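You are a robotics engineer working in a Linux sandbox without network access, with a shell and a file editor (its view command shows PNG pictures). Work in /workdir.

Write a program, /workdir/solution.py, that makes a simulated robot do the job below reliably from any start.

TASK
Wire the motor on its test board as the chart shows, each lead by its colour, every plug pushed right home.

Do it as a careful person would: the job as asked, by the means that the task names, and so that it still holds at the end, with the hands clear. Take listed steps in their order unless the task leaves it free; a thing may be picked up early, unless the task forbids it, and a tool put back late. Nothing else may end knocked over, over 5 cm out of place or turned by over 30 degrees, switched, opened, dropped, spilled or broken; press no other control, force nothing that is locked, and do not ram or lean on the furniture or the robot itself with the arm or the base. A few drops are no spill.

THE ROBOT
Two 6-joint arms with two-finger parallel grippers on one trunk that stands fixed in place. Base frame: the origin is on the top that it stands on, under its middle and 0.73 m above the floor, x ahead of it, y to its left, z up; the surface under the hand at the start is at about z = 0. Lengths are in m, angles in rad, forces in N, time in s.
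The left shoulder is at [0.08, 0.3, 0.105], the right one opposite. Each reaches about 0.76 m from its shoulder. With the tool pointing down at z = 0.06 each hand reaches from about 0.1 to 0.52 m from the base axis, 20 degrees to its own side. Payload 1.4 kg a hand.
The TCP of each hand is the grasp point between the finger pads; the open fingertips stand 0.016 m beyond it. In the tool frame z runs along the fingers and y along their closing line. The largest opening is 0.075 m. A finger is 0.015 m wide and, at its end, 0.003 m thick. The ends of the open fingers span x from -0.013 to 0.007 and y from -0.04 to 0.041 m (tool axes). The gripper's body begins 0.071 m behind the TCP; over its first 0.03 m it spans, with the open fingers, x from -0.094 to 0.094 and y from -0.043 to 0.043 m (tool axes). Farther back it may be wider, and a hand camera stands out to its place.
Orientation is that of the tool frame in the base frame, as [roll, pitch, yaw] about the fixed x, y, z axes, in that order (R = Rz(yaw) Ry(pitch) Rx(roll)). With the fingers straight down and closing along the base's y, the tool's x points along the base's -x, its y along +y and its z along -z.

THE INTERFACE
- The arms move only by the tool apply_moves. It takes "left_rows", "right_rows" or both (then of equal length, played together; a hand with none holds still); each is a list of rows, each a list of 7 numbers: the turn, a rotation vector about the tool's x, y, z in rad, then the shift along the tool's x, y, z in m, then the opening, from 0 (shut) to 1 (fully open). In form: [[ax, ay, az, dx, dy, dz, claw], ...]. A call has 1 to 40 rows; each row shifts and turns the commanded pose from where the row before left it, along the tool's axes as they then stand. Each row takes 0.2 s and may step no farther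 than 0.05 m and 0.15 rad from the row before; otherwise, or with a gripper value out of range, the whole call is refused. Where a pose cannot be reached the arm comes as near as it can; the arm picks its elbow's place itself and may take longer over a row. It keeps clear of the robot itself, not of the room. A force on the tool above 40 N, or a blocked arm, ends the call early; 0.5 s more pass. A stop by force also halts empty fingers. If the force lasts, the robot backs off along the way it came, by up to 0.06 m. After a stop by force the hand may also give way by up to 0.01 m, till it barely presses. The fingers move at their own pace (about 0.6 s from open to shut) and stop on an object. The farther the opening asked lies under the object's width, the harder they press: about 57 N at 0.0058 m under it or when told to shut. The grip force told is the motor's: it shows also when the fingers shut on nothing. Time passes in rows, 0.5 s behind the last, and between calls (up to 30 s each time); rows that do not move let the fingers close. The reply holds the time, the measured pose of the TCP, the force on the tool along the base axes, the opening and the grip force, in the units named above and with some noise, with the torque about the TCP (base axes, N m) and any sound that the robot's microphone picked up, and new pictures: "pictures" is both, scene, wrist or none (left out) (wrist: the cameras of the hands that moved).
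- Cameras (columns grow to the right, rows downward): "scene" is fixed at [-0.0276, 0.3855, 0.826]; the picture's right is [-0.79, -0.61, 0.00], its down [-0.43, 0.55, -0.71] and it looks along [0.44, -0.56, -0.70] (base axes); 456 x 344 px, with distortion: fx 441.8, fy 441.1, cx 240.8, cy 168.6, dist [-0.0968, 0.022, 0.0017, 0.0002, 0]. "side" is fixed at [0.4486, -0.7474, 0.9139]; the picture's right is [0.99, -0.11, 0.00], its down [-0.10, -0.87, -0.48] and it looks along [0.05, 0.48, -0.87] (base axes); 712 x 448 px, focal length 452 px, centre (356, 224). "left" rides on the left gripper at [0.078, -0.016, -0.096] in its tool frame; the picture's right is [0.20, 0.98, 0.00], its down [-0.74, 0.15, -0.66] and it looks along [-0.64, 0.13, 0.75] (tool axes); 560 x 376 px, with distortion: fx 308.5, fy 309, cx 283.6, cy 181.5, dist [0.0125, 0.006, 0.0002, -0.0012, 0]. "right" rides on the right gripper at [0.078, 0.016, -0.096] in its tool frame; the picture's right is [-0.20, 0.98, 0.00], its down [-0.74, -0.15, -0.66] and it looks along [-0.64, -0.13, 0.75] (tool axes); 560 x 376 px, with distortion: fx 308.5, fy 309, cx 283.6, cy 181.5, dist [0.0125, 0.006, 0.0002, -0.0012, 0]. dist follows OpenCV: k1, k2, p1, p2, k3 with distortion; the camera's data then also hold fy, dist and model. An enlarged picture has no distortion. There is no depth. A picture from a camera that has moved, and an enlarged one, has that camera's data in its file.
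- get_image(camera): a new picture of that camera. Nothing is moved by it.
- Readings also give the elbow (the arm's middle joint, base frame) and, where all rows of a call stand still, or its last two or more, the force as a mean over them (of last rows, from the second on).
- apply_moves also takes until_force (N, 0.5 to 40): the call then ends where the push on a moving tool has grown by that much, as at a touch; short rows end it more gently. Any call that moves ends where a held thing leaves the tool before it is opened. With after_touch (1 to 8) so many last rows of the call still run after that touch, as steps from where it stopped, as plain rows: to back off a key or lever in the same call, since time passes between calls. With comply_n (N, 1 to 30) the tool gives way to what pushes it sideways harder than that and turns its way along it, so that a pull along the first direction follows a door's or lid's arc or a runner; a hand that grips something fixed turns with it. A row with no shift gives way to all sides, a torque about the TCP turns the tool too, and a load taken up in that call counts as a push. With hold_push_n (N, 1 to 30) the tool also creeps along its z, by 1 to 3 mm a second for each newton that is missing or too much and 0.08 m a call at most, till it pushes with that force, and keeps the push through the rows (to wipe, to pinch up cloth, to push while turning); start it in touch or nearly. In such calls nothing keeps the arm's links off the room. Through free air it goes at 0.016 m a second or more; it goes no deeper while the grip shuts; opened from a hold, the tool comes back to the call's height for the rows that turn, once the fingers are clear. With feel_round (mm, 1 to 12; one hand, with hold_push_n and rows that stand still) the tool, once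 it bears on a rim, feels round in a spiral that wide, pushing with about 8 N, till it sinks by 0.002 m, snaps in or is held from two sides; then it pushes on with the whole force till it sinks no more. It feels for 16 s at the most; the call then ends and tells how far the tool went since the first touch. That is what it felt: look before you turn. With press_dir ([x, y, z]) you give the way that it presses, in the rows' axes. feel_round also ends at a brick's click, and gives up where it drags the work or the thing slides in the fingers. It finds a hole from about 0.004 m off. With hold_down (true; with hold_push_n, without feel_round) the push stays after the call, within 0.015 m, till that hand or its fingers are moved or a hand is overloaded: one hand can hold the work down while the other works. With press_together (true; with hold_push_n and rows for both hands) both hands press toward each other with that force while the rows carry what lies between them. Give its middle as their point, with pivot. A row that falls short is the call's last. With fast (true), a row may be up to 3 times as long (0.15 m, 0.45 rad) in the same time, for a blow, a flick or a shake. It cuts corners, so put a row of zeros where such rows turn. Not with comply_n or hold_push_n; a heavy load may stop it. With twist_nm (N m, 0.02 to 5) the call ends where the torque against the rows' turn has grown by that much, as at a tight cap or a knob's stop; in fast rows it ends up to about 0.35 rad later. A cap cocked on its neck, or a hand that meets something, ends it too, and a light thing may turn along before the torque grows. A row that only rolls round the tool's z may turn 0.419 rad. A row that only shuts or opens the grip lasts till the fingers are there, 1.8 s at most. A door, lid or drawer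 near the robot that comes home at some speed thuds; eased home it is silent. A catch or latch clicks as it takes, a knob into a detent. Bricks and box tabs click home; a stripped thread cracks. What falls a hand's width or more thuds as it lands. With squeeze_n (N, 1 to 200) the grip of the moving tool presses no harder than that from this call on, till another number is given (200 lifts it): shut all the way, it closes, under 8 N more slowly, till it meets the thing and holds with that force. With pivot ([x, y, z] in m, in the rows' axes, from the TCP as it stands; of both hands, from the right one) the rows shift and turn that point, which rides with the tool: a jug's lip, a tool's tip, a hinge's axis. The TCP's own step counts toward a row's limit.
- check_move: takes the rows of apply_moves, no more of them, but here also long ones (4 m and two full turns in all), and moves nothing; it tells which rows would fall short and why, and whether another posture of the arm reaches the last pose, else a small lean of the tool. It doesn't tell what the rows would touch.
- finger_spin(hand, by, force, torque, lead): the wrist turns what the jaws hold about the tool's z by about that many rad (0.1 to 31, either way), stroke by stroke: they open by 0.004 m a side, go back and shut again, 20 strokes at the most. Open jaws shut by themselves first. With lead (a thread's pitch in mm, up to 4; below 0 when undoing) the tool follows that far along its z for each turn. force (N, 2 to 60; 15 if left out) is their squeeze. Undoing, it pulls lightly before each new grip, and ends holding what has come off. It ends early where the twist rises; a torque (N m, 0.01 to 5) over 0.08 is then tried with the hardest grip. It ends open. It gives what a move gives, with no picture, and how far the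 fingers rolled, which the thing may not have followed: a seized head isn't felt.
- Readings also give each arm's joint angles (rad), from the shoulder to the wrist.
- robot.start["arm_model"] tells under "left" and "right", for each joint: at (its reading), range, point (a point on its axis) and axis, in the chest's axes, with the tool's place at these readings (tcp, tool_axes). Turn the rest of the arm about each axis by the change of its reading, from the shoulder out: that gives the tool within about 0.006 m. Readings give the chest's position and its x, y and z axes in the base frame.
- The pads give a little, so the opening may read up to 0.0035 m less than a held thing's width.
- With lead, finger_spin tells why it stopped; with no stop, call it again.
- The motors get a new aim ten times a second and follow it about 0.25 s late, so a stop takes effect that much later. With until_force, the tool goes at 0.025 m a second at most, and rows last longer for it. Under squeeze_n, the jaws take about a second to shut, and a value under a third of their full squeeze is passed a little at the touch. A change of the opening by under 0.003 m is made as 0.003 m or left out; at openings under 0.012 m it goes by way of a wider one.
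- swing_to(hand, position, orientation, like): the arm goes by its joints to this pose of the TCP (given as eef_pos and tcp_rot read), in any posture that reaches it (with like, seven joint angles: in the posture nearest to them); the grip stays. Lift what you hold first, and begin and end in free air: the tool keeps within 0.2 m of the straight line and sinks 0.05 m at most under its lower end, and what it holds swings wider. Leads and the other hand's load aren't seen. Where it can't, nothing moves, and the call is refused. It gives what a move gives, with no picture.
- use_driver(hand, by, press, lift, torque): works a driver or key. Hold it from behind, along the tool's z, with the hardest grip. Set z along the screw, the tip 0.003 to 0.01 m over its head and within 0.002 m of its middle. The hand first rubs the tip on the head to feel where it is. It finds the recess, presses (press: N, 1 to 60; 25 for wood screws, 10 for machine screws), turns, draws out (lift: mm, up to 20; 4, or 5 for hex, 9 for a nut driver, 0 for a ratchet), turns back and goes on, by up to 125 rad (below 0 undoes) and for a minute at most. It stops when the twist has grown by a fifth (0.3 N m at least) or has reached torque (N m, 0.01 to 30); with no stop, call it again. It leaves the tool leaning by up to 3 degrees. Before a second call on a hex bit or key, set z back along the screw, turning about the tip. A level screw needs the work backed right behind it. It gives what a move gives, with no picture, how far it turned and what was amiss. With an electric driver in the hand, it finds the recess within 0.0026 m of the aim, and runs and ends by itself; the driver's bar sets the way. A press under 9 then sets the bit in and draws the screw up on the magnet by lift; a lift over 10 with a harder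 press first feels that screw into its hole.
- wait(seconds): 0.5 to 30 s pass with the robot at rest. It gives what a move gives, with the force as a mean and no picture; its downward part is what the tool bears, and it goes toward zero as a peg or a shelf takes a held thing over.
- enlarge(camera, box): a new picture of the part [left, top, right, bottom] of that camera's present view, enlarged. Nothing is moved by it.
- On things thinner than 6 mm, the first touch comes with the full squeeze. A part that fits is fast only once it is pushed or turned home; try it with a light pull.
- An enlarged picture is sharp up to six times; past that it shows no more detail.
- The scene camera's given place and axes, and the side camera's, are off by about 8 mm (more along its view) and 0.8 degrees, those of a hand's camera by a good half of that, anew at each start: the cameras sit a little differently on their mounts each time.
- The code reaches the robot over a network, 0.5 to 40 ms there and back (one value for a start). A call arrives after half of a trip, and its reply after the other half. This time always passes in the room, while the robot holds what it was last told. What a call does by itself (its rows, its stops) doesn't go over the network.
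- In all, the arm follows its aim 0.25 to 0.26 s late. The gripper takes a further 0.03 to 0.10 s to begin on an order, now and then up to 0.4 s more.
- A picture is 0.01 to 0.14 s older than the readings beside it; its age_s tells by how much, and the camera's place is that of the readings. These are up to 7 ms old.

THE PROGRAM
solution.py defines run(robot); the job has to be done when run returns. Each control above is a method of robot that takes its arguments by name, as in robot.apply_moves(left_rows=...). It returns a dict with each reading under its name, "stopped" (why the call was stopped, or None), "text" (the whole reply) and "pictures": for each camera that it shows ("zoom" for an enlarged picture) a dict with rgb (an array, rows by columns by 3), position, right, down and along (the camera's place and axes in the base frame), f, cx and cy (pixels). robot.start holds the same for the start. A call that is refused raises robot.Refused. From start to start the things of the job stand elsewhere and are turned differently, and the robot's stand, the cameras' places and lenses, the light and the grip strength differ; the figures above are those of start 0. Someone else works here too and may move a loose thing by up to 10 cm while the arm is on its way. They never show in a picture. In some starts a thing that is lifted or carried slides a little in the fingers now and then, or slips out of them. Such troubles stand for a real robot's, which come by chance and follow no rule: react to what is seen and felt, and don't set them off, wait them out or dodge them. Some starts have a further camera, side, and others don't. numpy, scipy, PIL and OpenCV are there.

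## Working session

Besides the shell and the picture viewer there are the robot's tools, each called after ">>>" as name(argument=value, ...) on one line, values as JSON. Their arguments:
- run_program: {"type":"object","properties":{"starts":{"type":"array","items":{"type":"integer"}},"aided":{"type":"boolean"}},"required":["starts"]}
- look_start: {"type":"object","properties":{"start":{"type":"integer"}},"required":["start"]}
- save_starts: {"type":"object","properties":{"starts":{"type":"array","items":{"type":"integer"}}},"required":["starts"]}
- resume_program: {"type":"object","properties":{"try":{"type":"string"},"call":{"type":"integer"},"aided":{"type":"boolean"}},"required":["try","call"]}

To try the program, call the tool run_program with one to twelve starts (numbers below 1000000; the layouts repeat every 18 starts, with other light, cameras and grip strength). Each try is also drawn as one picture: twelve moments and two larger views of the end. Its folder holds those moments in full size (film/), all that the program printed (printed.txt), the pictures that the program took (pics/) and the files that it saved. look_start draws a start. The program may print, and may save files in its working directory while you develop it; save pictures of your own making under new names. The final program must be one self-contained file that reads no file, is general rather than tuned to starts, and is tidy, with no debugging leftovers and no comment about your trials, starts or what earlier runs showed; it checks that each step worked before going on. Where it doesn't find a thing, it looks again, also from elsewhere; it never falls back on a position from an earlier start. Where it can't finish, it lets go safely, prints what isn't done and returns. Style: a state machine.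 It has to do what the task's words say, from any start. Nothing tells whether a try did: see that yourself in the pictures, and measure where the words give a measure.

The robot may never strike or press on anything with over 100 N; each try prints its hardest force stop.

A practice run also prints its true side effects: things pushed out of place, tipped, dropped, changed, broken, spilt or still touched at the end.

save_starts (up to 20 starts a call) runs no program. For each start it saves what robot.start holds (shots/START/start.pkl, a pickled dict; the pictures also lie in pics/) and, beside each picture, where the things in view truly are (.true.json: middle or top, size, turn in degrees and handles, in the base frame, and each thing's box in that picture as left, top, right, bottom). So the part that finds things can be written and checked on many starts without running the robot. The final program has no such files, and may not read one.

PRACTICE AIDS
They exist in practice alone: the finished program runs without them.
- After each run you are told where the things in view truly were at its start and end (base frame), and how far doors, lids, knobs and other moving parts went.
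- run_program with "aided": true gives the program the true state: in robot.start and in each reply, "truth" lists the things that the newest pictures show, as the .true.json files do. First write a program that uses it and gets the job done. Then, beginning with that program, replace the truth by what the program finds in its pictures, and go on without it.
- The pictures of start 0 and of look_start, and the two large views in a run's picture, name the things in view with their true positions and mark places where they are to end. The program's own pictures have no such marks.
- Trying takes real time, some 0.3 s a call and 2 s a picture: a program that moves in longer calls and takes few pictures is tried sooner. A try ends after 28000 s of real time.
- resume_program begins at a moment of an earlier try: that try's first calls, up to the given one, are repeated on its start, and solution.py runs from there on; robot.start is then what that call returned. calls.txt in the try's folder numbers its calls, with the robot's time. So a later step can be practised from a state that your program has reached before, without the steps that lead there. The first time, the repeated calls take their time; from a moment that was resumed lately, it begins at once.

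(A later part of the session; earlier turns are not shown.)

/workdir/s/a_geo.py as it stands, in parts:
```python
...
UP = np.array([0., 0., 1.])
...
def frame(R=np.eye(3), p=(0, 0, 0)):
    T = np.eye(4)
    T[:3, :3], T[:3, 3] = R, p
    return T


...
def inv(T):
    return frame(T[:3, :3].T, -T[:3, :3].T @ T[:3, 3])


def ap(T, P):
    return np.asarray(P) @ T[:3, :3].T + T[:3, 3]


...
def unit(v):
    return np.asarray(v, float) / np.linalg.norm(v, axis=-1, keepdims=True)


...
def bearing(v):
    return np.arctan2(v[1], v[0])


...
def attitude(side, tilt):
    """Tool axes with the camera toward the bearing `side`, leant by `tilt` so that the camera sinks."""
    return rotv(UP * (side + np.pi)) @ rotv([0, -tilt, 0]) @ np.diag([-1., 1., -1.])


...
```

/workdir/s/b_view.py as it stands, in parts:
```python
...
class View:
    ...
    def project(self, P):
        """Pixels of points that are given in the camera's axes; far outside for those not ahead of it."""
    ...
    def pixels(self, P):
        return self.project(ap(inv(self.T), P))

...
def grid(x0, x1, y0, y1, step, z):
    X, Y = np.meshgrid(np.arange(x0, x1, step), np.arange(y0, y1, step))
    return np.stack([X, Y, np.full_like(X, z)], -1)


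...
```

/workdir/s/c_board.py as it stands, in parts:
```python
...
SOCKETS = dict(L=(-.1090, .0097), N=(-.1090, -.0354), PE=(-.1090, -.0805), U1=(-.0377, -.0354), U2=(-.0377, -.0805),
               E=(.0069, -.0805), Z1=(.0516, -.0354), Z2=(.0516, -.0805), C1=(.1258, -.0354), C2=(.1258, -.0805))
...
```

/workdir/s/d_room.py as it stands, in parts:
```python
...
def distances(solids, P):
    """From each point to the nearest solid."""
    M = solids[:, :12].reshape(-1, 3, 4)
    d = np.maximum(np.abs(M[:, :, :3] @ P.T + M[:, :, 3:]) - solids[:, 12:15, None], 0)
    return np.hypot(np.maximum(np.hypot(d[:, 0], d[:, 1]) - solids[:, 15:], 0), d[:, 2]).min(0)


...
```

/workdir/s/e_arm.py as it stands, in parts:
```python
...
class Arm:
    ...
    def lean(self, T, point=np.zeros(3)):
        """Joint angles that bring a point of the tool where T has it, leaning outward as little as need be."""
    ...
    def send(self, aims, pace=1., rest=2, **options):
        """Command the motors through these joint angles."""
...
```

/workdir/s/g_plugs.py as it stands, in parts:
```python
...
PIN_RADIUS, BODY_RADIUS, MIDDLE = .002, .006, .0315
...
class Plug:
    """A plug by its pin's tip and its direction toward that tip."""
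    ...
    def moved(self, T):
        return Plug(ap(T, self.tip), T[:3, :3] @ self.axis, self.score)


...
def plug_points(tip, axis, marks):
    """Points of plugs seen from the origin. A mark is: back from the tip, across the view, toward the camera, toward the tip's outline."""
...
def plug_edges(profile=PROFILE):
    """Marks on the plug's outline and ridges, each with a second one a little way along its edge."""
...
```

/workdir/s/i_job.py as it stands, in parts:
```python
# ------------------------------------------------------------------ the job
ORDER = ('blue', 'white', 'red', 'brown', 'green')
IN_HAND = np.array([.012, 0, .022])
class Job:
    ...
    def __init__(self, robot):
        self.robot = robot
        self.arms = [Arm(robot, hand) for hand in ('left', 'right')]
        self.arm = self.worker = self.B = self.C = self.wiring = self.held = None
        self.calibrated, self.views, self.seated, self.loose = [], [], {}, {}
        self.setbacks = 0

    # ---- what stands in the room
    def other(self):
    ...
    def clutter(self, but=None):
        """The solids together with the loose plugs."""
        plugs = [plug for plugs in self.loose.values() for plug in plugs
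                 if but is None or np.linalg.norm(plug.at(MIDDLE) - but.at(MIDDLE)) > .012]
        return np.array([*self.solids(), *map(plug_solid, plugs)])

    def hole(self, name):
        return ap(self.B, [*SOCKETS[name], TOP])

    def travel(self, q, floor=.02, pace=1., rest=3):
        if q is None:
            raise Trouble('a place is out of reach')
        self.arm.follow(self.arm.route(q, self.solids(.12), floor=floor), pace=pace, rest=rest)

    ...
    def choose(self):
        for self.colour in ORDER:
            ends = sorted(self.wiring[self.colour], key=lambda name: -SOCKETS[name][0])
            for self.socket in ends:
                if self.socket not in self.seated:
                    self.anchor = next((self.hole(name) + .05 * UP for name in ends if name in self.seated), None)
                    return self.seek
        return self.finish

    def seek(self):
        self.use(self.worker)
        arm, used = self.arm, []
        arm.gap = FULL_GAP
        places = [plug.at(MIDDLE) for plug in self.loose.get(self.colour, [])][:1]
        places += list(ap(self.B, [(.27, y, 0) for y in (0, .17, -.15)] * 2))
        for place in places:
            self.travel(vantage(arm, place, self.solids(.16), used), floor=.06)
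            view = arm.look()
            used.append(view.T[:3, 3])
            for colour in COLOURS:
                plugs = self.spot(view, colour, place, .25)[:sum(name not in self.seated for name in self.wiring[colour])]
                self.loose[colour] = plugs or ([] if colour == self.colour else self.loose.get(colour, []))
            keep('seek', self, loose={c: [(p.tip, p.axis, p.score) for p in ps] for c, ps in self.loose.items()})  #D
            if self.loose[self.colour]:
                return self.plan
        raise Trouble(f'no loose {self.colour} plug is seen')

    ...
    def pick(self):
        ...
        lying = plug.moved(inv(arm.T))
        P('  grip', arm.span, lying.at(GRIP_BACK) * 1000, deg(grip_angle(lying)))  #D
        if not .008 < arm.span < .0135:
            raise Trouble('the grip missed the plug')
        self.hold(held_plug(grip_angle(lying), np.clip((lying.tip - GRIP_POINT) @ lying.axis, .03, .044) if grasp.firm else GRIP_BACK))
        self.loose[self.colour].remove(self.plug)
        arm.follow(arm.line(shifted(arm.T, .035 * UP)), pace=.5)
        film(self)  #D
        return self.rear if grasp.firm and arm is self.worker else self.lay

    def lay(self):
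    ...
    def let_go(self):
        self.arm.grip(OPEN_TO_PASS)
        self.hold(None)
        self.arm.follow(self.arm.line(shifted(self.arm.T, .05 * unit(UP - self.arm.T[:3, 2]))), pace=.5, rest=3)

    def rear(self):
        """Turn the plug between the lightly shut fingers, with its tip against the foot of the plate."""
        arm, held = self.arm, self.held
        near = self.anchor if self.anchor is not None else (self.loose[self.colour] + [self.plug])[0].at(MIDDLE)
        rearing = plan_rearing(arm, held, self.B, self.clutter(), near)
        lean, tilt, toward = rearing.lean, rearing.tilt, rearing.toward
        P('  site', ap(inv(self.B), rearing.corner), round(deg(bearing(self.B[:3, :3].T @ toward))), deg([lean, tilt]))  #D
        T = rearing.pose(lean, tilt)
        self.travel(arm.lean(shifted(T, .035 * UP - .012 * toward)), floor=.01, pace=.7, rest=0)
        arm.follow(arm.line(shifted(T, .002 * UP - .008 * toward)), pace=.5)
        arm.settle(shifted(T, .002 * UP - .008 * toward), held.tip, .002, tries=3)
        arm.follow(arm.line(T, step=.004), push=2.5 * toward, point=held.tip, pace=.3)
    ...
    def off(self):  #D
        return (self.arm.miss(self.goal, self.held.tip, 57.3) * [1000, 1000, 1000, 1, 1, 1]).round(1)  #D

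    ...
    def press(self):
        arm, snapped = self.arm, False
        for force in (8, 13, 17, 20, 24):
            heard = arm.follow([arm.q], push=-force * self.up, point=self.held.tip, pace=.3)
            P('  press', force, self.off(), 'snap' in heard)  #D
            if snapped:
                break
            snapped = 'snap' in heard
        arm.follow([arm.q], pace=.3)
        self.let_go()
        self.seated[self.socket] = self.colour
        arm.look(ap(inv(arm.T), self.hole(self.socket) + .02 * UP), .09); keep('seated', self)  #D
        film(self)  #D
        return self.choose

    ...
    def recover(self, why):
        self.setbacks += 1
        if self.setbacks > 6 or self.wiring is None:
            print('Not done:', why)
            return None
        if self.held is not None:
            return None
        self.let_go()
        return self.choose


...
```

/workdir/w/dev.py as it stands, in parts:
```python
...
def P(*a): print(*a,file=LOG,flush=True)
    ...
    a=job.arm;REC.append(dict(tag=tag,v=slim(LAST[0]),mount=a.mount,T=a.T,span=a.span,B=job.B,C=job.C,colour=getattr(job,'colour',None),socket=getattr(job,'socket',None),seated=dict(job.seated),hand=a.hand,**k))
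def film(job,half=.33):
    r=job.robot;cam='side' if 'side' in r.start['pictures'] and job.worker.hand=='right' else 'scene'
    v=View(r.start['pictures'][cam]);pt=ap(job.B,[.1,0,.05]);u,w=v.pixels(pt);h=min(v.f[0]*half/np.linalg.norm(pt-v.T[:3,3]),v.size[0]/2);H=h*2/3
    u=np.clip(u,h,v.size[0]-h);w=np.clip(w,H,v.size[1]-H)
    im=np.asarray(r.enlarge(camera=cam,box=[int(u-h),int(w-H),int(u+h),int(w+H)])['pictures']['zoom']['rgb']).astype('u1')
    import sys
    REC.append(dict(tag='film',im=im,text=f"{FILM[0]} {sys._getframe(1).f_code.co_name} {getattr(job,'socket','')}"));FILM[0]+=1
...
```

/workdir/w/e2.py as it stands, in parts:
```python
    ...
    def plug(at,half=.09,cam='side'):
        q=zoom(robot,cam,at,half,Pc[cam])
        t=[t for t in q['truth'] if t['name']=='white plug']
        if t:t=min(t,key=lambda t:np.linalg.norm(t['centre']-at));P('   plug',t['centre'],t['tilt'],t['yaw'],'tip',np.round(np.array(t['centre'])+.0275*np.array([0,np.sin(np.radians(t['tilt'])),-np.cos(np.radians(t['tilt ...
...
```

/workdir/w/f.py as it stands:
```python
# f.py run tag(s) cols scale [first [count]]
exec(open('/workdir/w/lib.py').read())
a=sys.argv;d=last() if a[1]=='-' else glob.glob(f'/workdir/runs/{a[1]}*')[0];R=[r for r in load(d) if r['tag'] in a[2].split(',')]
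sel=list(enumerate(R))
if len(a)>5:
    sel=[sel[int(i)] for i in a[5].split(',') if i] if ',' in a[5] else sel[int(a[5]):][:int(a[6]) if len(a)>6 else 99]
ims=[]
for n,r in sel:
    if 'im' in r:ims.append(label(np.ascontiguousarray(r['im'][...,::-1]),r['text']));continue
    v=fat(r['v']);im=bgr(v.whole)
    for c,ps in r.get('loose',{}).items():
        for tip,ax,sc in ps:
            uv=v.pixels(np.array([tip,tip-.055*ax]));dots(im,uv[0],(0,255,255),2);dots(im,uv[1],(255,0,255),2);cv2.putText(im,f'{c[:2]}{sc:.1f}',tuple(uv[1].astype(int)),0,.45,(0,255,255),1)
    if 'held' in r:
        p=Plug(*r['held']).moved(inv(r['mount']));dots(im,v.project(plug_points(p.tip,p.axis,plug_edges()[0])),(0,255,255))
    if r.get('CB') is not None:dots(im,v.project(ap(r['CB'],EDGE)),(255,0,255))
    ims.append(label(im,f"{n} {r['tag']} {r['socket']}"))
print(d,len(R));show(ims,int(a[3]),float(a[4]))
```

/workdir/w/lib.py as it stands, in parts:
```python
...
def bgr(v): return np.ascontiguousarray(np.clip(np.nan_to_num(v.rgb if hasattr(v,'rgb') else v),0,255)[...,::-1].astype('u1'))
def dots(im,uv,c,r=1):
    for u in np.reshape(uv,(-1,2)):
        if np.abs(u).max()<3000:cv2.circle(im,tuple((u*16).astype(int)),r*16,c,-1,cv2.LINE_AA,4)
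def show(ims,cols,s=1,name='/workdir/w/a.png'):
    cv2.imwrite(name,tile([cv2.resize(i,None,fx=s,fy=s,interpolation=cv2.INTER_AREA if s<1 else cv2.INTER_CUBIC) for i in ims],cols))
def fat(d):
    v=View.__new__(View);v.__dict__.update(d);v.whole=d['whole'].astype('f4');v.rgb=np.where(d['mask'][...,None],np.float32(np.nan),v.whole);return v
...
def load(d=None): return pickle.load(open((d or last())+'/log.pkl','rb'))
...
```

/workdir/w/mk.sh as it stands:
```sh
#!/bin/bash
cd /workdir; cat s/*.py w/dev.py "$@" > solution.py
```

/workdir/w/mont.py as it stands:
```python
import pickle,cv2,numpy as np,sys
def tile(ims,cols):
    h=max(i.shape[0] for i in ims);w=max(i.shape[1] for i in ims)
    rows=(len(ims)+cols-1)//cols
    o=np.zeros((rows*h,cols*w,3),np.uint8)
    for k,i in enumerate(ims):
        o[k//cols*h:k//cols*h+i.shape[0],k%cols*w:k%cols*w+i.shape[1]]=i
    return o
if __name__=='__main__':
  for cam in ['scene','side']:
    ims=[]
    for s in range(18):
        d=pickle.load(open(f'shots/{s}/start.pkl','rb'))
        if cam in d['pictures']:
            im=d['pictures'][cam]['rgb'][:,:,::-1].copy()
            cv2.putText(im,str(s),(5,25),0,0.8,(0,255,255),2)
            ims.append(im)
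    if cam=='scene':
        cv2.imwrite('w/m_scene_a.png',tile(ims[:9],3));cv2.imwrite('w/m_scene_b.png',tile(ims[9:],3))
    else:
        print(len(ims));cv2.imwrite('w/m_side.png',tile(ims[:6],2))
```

View /workdir/w/a.png

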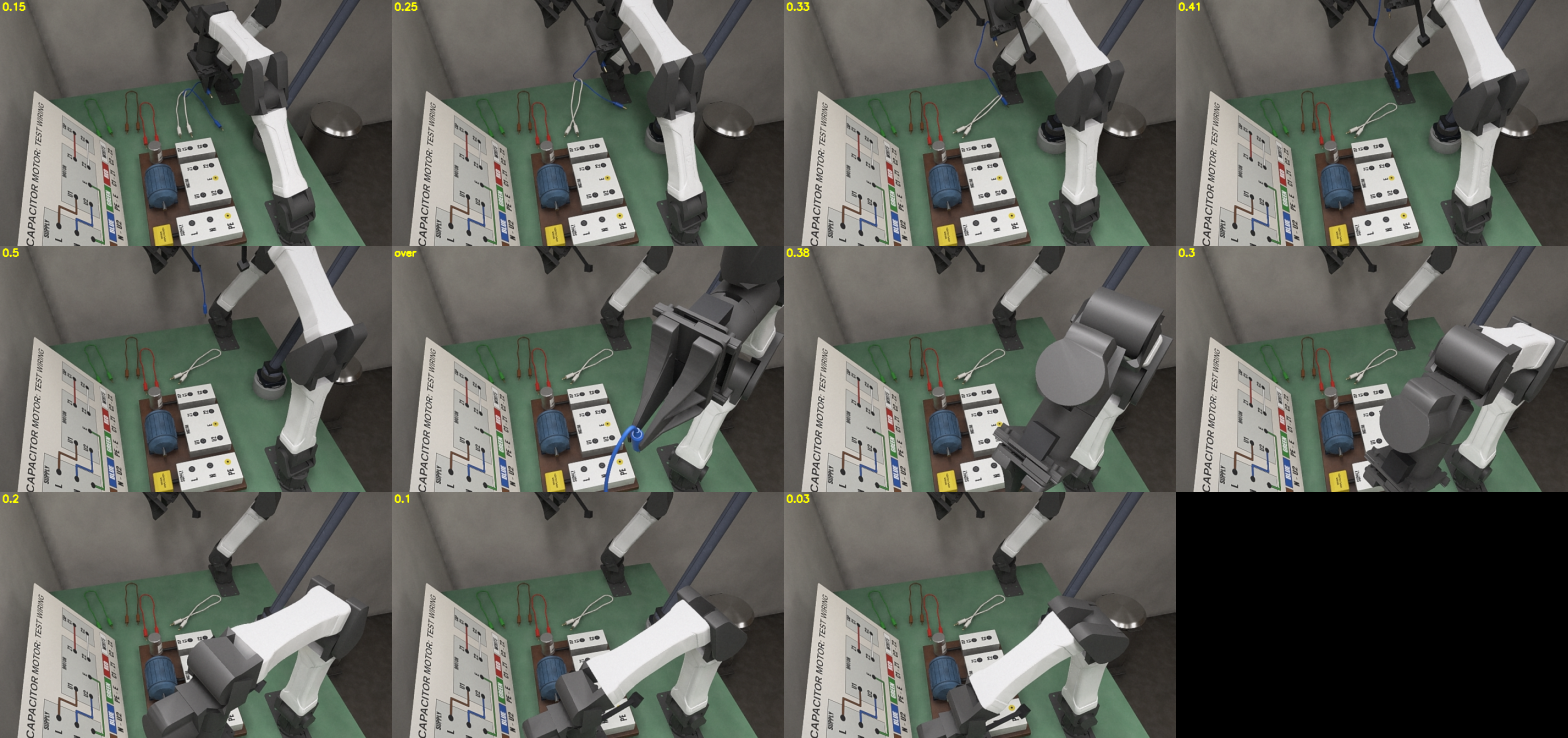

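View /workdir/w/b.png

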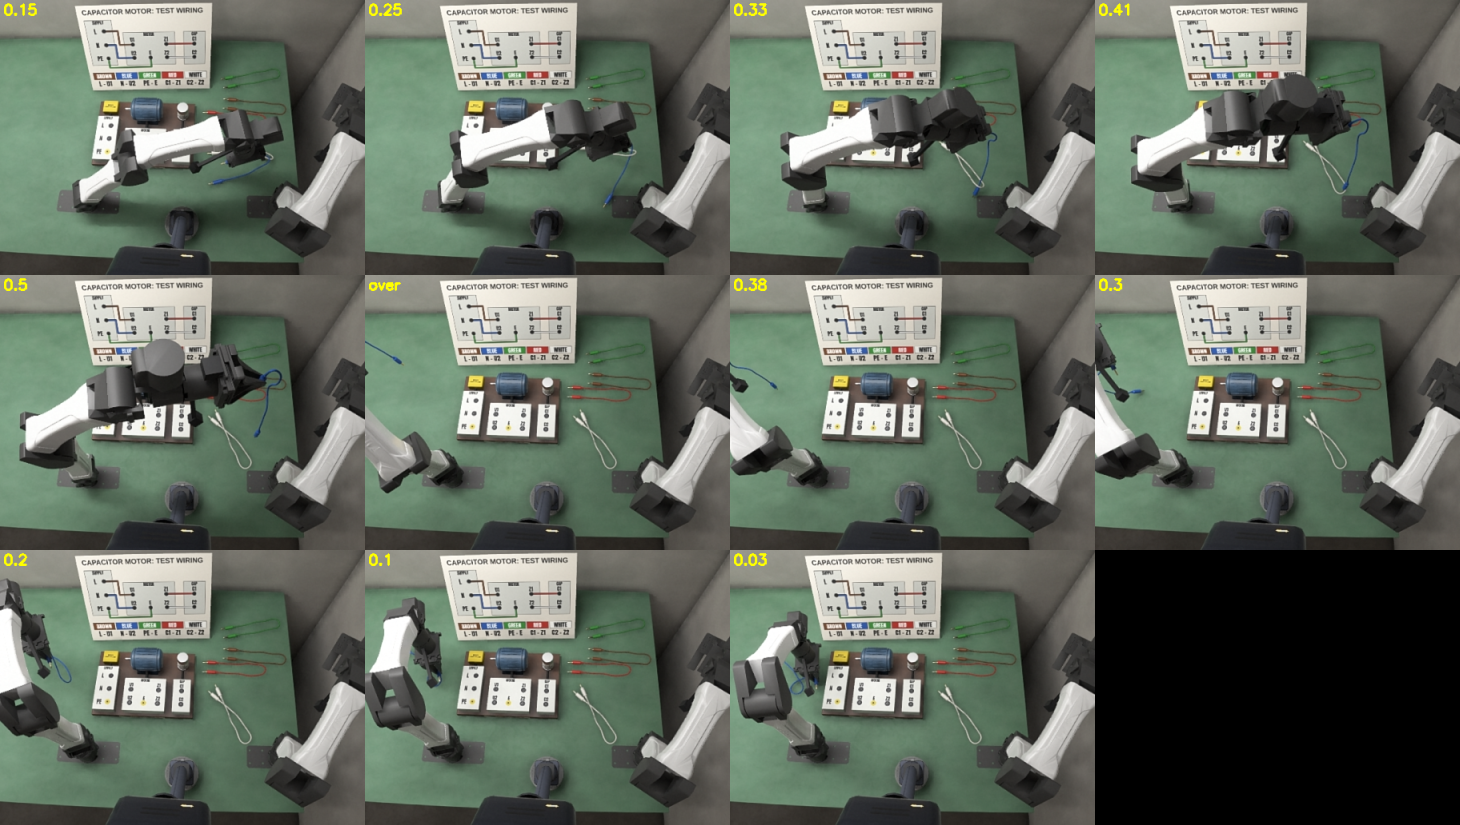

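```bash
cd /workdir; python3 - <<'E'
s=open('s/i_job.py').read()
s=s.replace("ORDER = ('blue', 'white', 'red', 'brown', 'green')","ORDER = ('blue', 'brown', 'green', 'red', 'white')\nHOIST = .54")
s=s.replace("key=lambda name: -SOCKETS[name][0])","key=lambda name: -abs(SOCKETS[name][0]))")
s=s.replace("""        return self.rear if grasp.firm and arm is self.worker else self.lay
""","""        if not grasp.firm or arm is not self.worker:
            return self.lay
        return self.hoist if self.anchor is None else self.rear

    def over(self, at, height):
        \"\"\"Joint angles that have the hand over a place, leaning no more than it must.\"\"\"
        out = (at - self.arm.base) * [1, 1, 0]
        at = self.arm.base + unit(out) * np.clip(np.linalg.norm(out), .2 + .2 * height, .62 - .2 * height) + height * UP
        return self.arm.lean(frame(attitude(bearing(-out), 0), at))

    def hoist(self):
        \"\"\"Lift the lead till it hangs free of the others, and pay it out on the bare table beside its sockets.\"\"\"
        arm, sign = self.arm, np.sign(SOCKETS[self.socket][0])
        start = self.plug.at(.09)
        for height in (.15, .3, .42, HOIST):
            self.travel(self.over(start, height), pace=.5, rest=0)
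        arm.send([], rest=6)
        film(self)  #D
        spots = ap(self.B, grid(.28, .37, -.12, .11, .02, 0).reshape(-1, 3) * [sign, 1, 1])
        self.loose[self.colour] = []
        out = np.linalg.norm(spots - arm.base, axis=1)
        cost = np.abs(np.linalg.norm(spots - self.hole(self.socket), axis=1) - .22) + np.abs(out - .35) / 2
        spot = spots[(cost - np.minimum(distances(self.clutter(), spots), .14)).argmin()]
        drop, end = spot - .04 * unit(spot - arm.base), ap(self.B, [.22 * sign, SOCKETS[self.socket][1] / 2, 0])
        self.travel(self.over(drop, HOIST), pace=.4, rest=5)
        for t, height in ((0, .4), (.1, .33), (.5, .25), (.8, .16), (1, .08)):
            self.travel(self.over(drop + t * (end - drop), height), pace=.4, rest=0)
        self.loose[self.colour] = [Plug(spot, unit(spot - end))]
        P('  spot', ap(inv(self.B), spot)); film(self)  #D
        return self.rear
""")
s=s.replace("(self.loose[self.colour] + [self.plug])[0].at(MIDDLE)","self.loose[self.colour][0].at(MIDDLE)")
s=s.replace("""        places += list(ap(self.B, [(.27, y, 0) for y in (0, .17, -.15)] * 2))
""","""        around = ap(self.B, [(.27, .03, 0), (.27, .2, 0), (.27, -.14, 0), (.08, -.2, 0), (-.28, -.1, 0), (-.28, .1, 0), (0, 0, 0)])
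        places += sorted(around, key=lambda at: np.linalg.norm(at - (places + [around[0]])[0]))
""")
s=s.replace("(8, 13, 17, 20, 24)","(8, 14, 18, 21, 24, 27, 30, 33)").replace("self.off(), 'snap' in heard)","self.off(), arm.reply[arm.hand + '_contact_force'], 'snap' in heard)")
s=s.replace("""        for self.colour in ORDER:
""","""        for self.colour in ORDER:
            if self.colour in self.skip: continue  #D
""")
s=s.replace("""        self.setbacks = 0
""","""        self.setbacks = 0
        self.skip, self.fails = [], []  #D
""")
s=s.replace("""        if self.held is not None:
            return None
        self.let_go()
""","""        self.fails.append(self.colour)  #D
        if self.fails.count(self.colour) > 1: self.skip.append(self.colour)  #D
        self.let_go()
""")
open('s/i_job.py','w').write(s)
s=open('w/dev.py').read()
s=s.replace("def film(job,half=.33):","def film(job,half=.48):").replace("pt=ap(job.B,[.1,0,.05])","pt=ap(job.B,[0,0,.05])")
open('w/dev.py','w').write(s)
E
w/mk.sh
```

```text
(no output)
```

>>> run_program(starts=[13])

```text
start 13: the program ran to its end; ended at 495 s after 258 calls; force stops 0; side effects: tb red lead a is still touched; picture: runs/031_start13/film.png
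truly, at the start (base frame, m): brown lead middle [0.406, -0.268, 0.002]; brown plug middle [0.396, -0.154, 0.006], turned 2.0 degrees; brown plug middle [0.432, -0.157, 0.006], turned -2.0 degrees; blue lead middle [0.194, -0.201, 0.003]; blue plug middle [0.134, -0.103, 0.006], turned 23.0 degrees; blue plug middle [0.167, -0.09, 0.006], turned 21.0 degrees; green lead middle [0.532, -0.261, 0.002]; green plug middle [0.486, -0.156, 0.006], turned 21.0 degrees; green plug middle [0.52, -0.147, 0.006], turned 17.0 degrees; red lead middle [0.359, -0.196, 0.002]; red plug middle [0.343, -0.082, 0.006], turned 62.0 degrees; red plug middle [0.379, -0.083, 0.006], turned 173.0 degrees; white lead middle [0.239, -0.214, 0.003]; white plug middle [0.227, -0.1, 0.006], turned 1.0 degrees; white plug middle [0.262, -0.102, 0.006], turned -3.0 degrees; motor test board middle [0.292, 0.136, 0.048], turned -90.0 degrees
truly, at the end (base frame, m): brown lead middle [0.298, 0.428, 0.019]; brown plug middle [0.388, 0.415, 0.006], turned 25.0 degrees; brown plug middle [0.33, 0.317, 0.021], turned -15.0 degrees; blue lead middle [0.337, 0.304, 0.038]; blue plug middle [0.493, 0.368, 0.006], turned 110.0 degrees; green lead middle [0.537, -0.266, 0.002]; green plug middle [0.489, -0.166, 0.006], turned 175.0 degrees; green plug middle [0.521, -0.148, 0.006], turned 16.0 degrees; red lead middle [0.28, -0.081, 0.04]; red plug middle [0.259, 0.007, 0.075], turned 109.0 degrees; red plug middle [0.187, -0.19, 0.007], turned 151.0 degrees; white lead middle [0.182, -0.168, 0.004]; white plug middle [0.254, -0.083, 0.006], turned 143.0 degrees; white plug middle [0.269, -0.096, 0.008], turned 53.0 degrees; motor test board middle [0.292, 0.136, 0.048], turned -90.0 degrees; wiring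 chart middle [0.563, 0.134, 0.133], turned -88.0 degrees
Not done: a move was stopped: stopped in row 4 (left hand): the arm was blocked; the commanded pose is now the measured one
```

```bash
cd /workdir; tail -n +5 runs/031*/log.txt | grep -v -e '^choose' -e lying -e '^plan' -e '^enter' -e '^press' -e '^pick' -e 'press.*False' | cut -c1-200; python3 w/f.py - film 5 .56
```

```text
seek blue N call 20
  plan left [ 0.233 -0.121  0.006] -158 1.9 1 [0. 0. 0.]
  grip 0.0105 [-4.421  0.566  9.759] 89.79052022480663
hoist blue N call 33
  spot [-0.3   0.06  0.  ]
rear blue N call 47
  site [-0.167 -0.005  0.002] 0 [68.    21.791]
  wall [-0.2 -0.5]
  arc 3.5:49/21 2.5:36/27 1.6:21/32 1.5:12/34
  held [ 9.708  0.445 41.586] 27.3 0.2 0.59
aim blue N call 59
  held [ 9.834  0.21  41.427] 27.5 -0.4 0.54
  board [-1.184  1.068 -0.017] [ 0.434  0.038 -0.082] [0.65 1.   0.65 1.   0.   0.   0.   0.   0.   0.  ]
  aimed 0.7 [ 0.  -0.3 -2.  -0.3 -0.7 -0.4]
  enter [ 0.8  0.6  3.7  0.1 -0.3  0.4]
  press 24 [ 4.9 -0.4 19.1 -0.3 -1.3  1. ] [0.9, 0.2, 15.2] True
seek blue U2 call 79
TROUBLE no place to look from
seek blue U2 call 88
TROUBLE no place to look from
seek brown L call 97
  plan left [0.286 0.105 0.006] 177 1.81 1 [ 0.  0. 35.]
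  grip 0.0105 [-6.753 -0.212 11.437] 124.25938991214365
hoist brown L call 115
  spot [-0.32  0.06  0.  ]
rear brown L call 129
TROUBLE no place to rear the plug
seek brown L call 132
  plan left [-0.477  0.092  0.006] 167 1.87 -1 [ 0.  0. 20.]
  grip 0.0105 [-9.472 -4.227 10.665] -71.25919903676012
hoist brown L call 143
  spot [-0.32  0.06  0.  ]
rear brown L call 156
  site [-0.167  0.04   0.002] 0 [68.    -3.259]
  wall [ 1.9 -1.5]
  arc 3.5:52/28 2.5:37/35 1.5:23/40 1.5:4/44 1.5:4/43 2.2:2/43 2.9:0/43
  held [19.76   0.524 47.38 ] 33.9 -0.0 0.36
TROUBLE the plug in the hand is not seen
seek green PE call 173
  plan left [0.28  0.191 0.006] -163 1.5 1 [  0. -10.  35.]
  grip 0.0024 [-8.916  0.954 11.514] 123.48427699941564
TROUBLE the grip missed the plug
seek green PE call 188
  plan left [0.288 0.193 0.006] -163 1.48 1 [  0. -15.  35.]
  grip 0.0024 [-3.317 -0.268  9.76 ] 124.50657418425831
TROUBLE the grip missed the plug
seek red C1 call 200
  plan left [0.219 0.052 0.006] 177 1.82 1 [ 0. -5.  5.]
  grip 0.0105 [-1.762 -0.028  7.574] 95.36539274525605
hoist red C1 call 212
  spot [ 0.32 -0.12  0.  ]
rear red C1 call 225
  site [ 0.167 -0.095  0.002] 180 [68.    27.365]
  wall [ 1.8 -1.6]
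  arc 3.5:53/17 2.5:42/27 1.9:31/32 1.5:20/35 1.5:14/37 1.6:12/37
  held [13.153  0.309 44.578] 33.8 -0.2 0.65
aim red C1 call 239
  held [ 9.217  0.804 48.462] 26.4 0.3 0.47
  board [ 1.294  0.681 -0.03 ] [-0.284  0.284  0.312] [0.  0.  0.  0.  0.  0.  0.2 0.  1.  0.7]
  aimed 0.5 [-0.4 -0.1 -2.9 -0.2 -0.4  0.2]
  enter [ 2.3 -1.   2.1 -0.2 -0.2  0.1]
  feel [-2.9  4.4  2.7  7.6  6.3 -0.8] 1]
right_finger_gap: 0.075
right_gripper_force: 0.1
right_joint angles: [-0.607, -0.55, 0.0, 1.925, 0.983, 1.553, -0.01]
right_elbow: [-0.037, -0.2329, 0.33]
left joints allow a turn about the tool's z of: [2.094, -2.094]
the left tool went since the first touch: [-0.0002, -0.0007, -0.0027]
chest position: [0.0, 0.0001, 0.1049]
chest axes: [[1.0, 0.0, 0.0001], [0.0, 1.0, 0.0], [-0.0001, 0.0, 1.0]]
TROUBLE a move was stopped: stopped in row 4 (left hand): the arm was blocked; the commanded pose is now the measured one
cpu 37.263678928
/workdir/runs/031_start13 20
```

View /workdir/w/a.png

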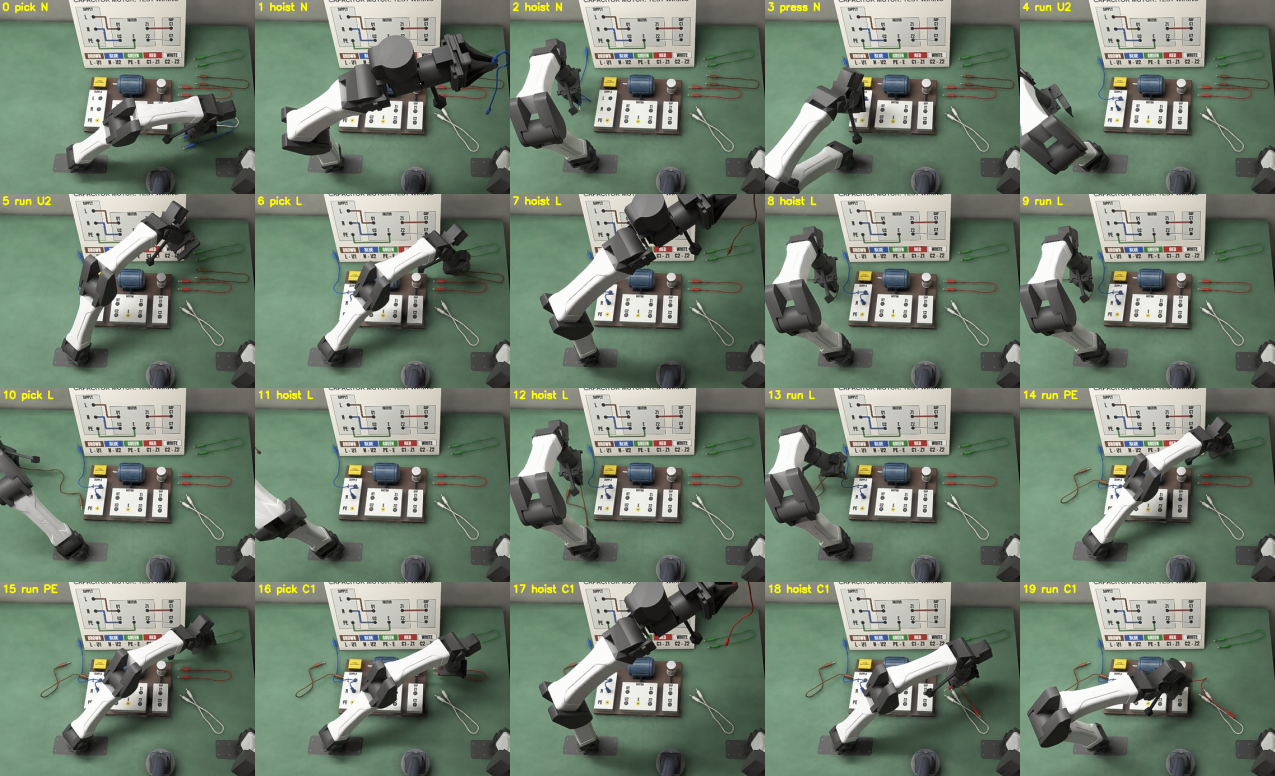

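```bash
cd /workdir; python3 - <<'E'
exec(open('w/lib.py').read())
R=load();ims=[]
for r in R:
    if r['tag'] in('held','enter'):
        v=fat(r['v']);im=bgr(v.whole*1.3)
        if 'held' in r:p=Plug(*r['held']).moved(inv(r['mount']));dots(im,v.project(plug_points(p.tip,p.axis,plug_edges()[0])),(0,255,255))
        ims.append(im[50:,170:410])
for r in R:
    if r['tag']=='pick' and r['colour']=='green':
        v=fat(r['v']);im=bgr(v.whole)
        for tip,ax,sc in r['loose']['green']:dots(im,v.pixels(np.array([tip,tip-.055*ax])),(0,255,255),2)
        ims.append(im[:325,170:410])
show(ims,6,1.1)
E
```

```text
(no output)
```

View /workdir/w/a.png

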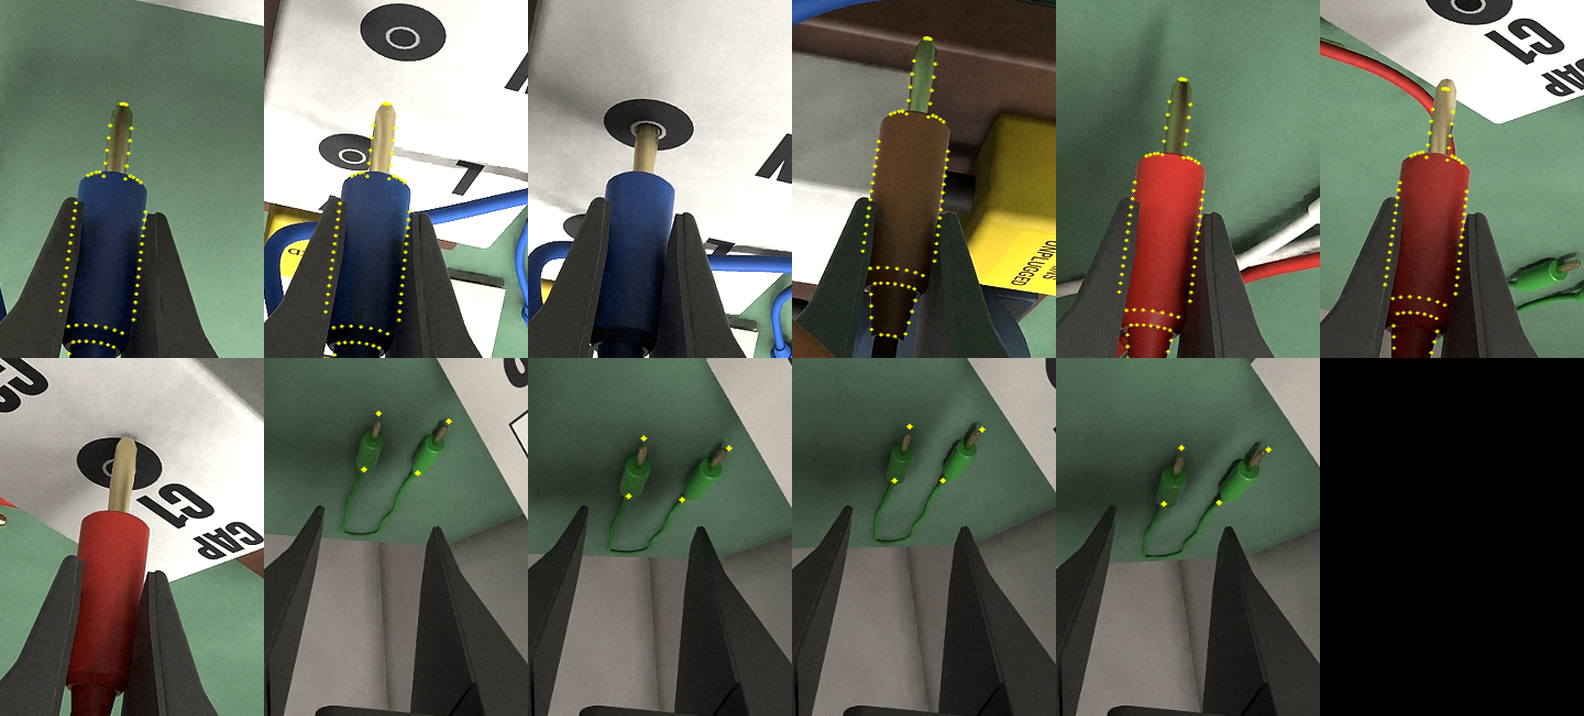

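```bash
cd /workdir; python3 w/f.py - seek 3 .8 3 6
```

```text
/workdir/runs/031_start13 13
```

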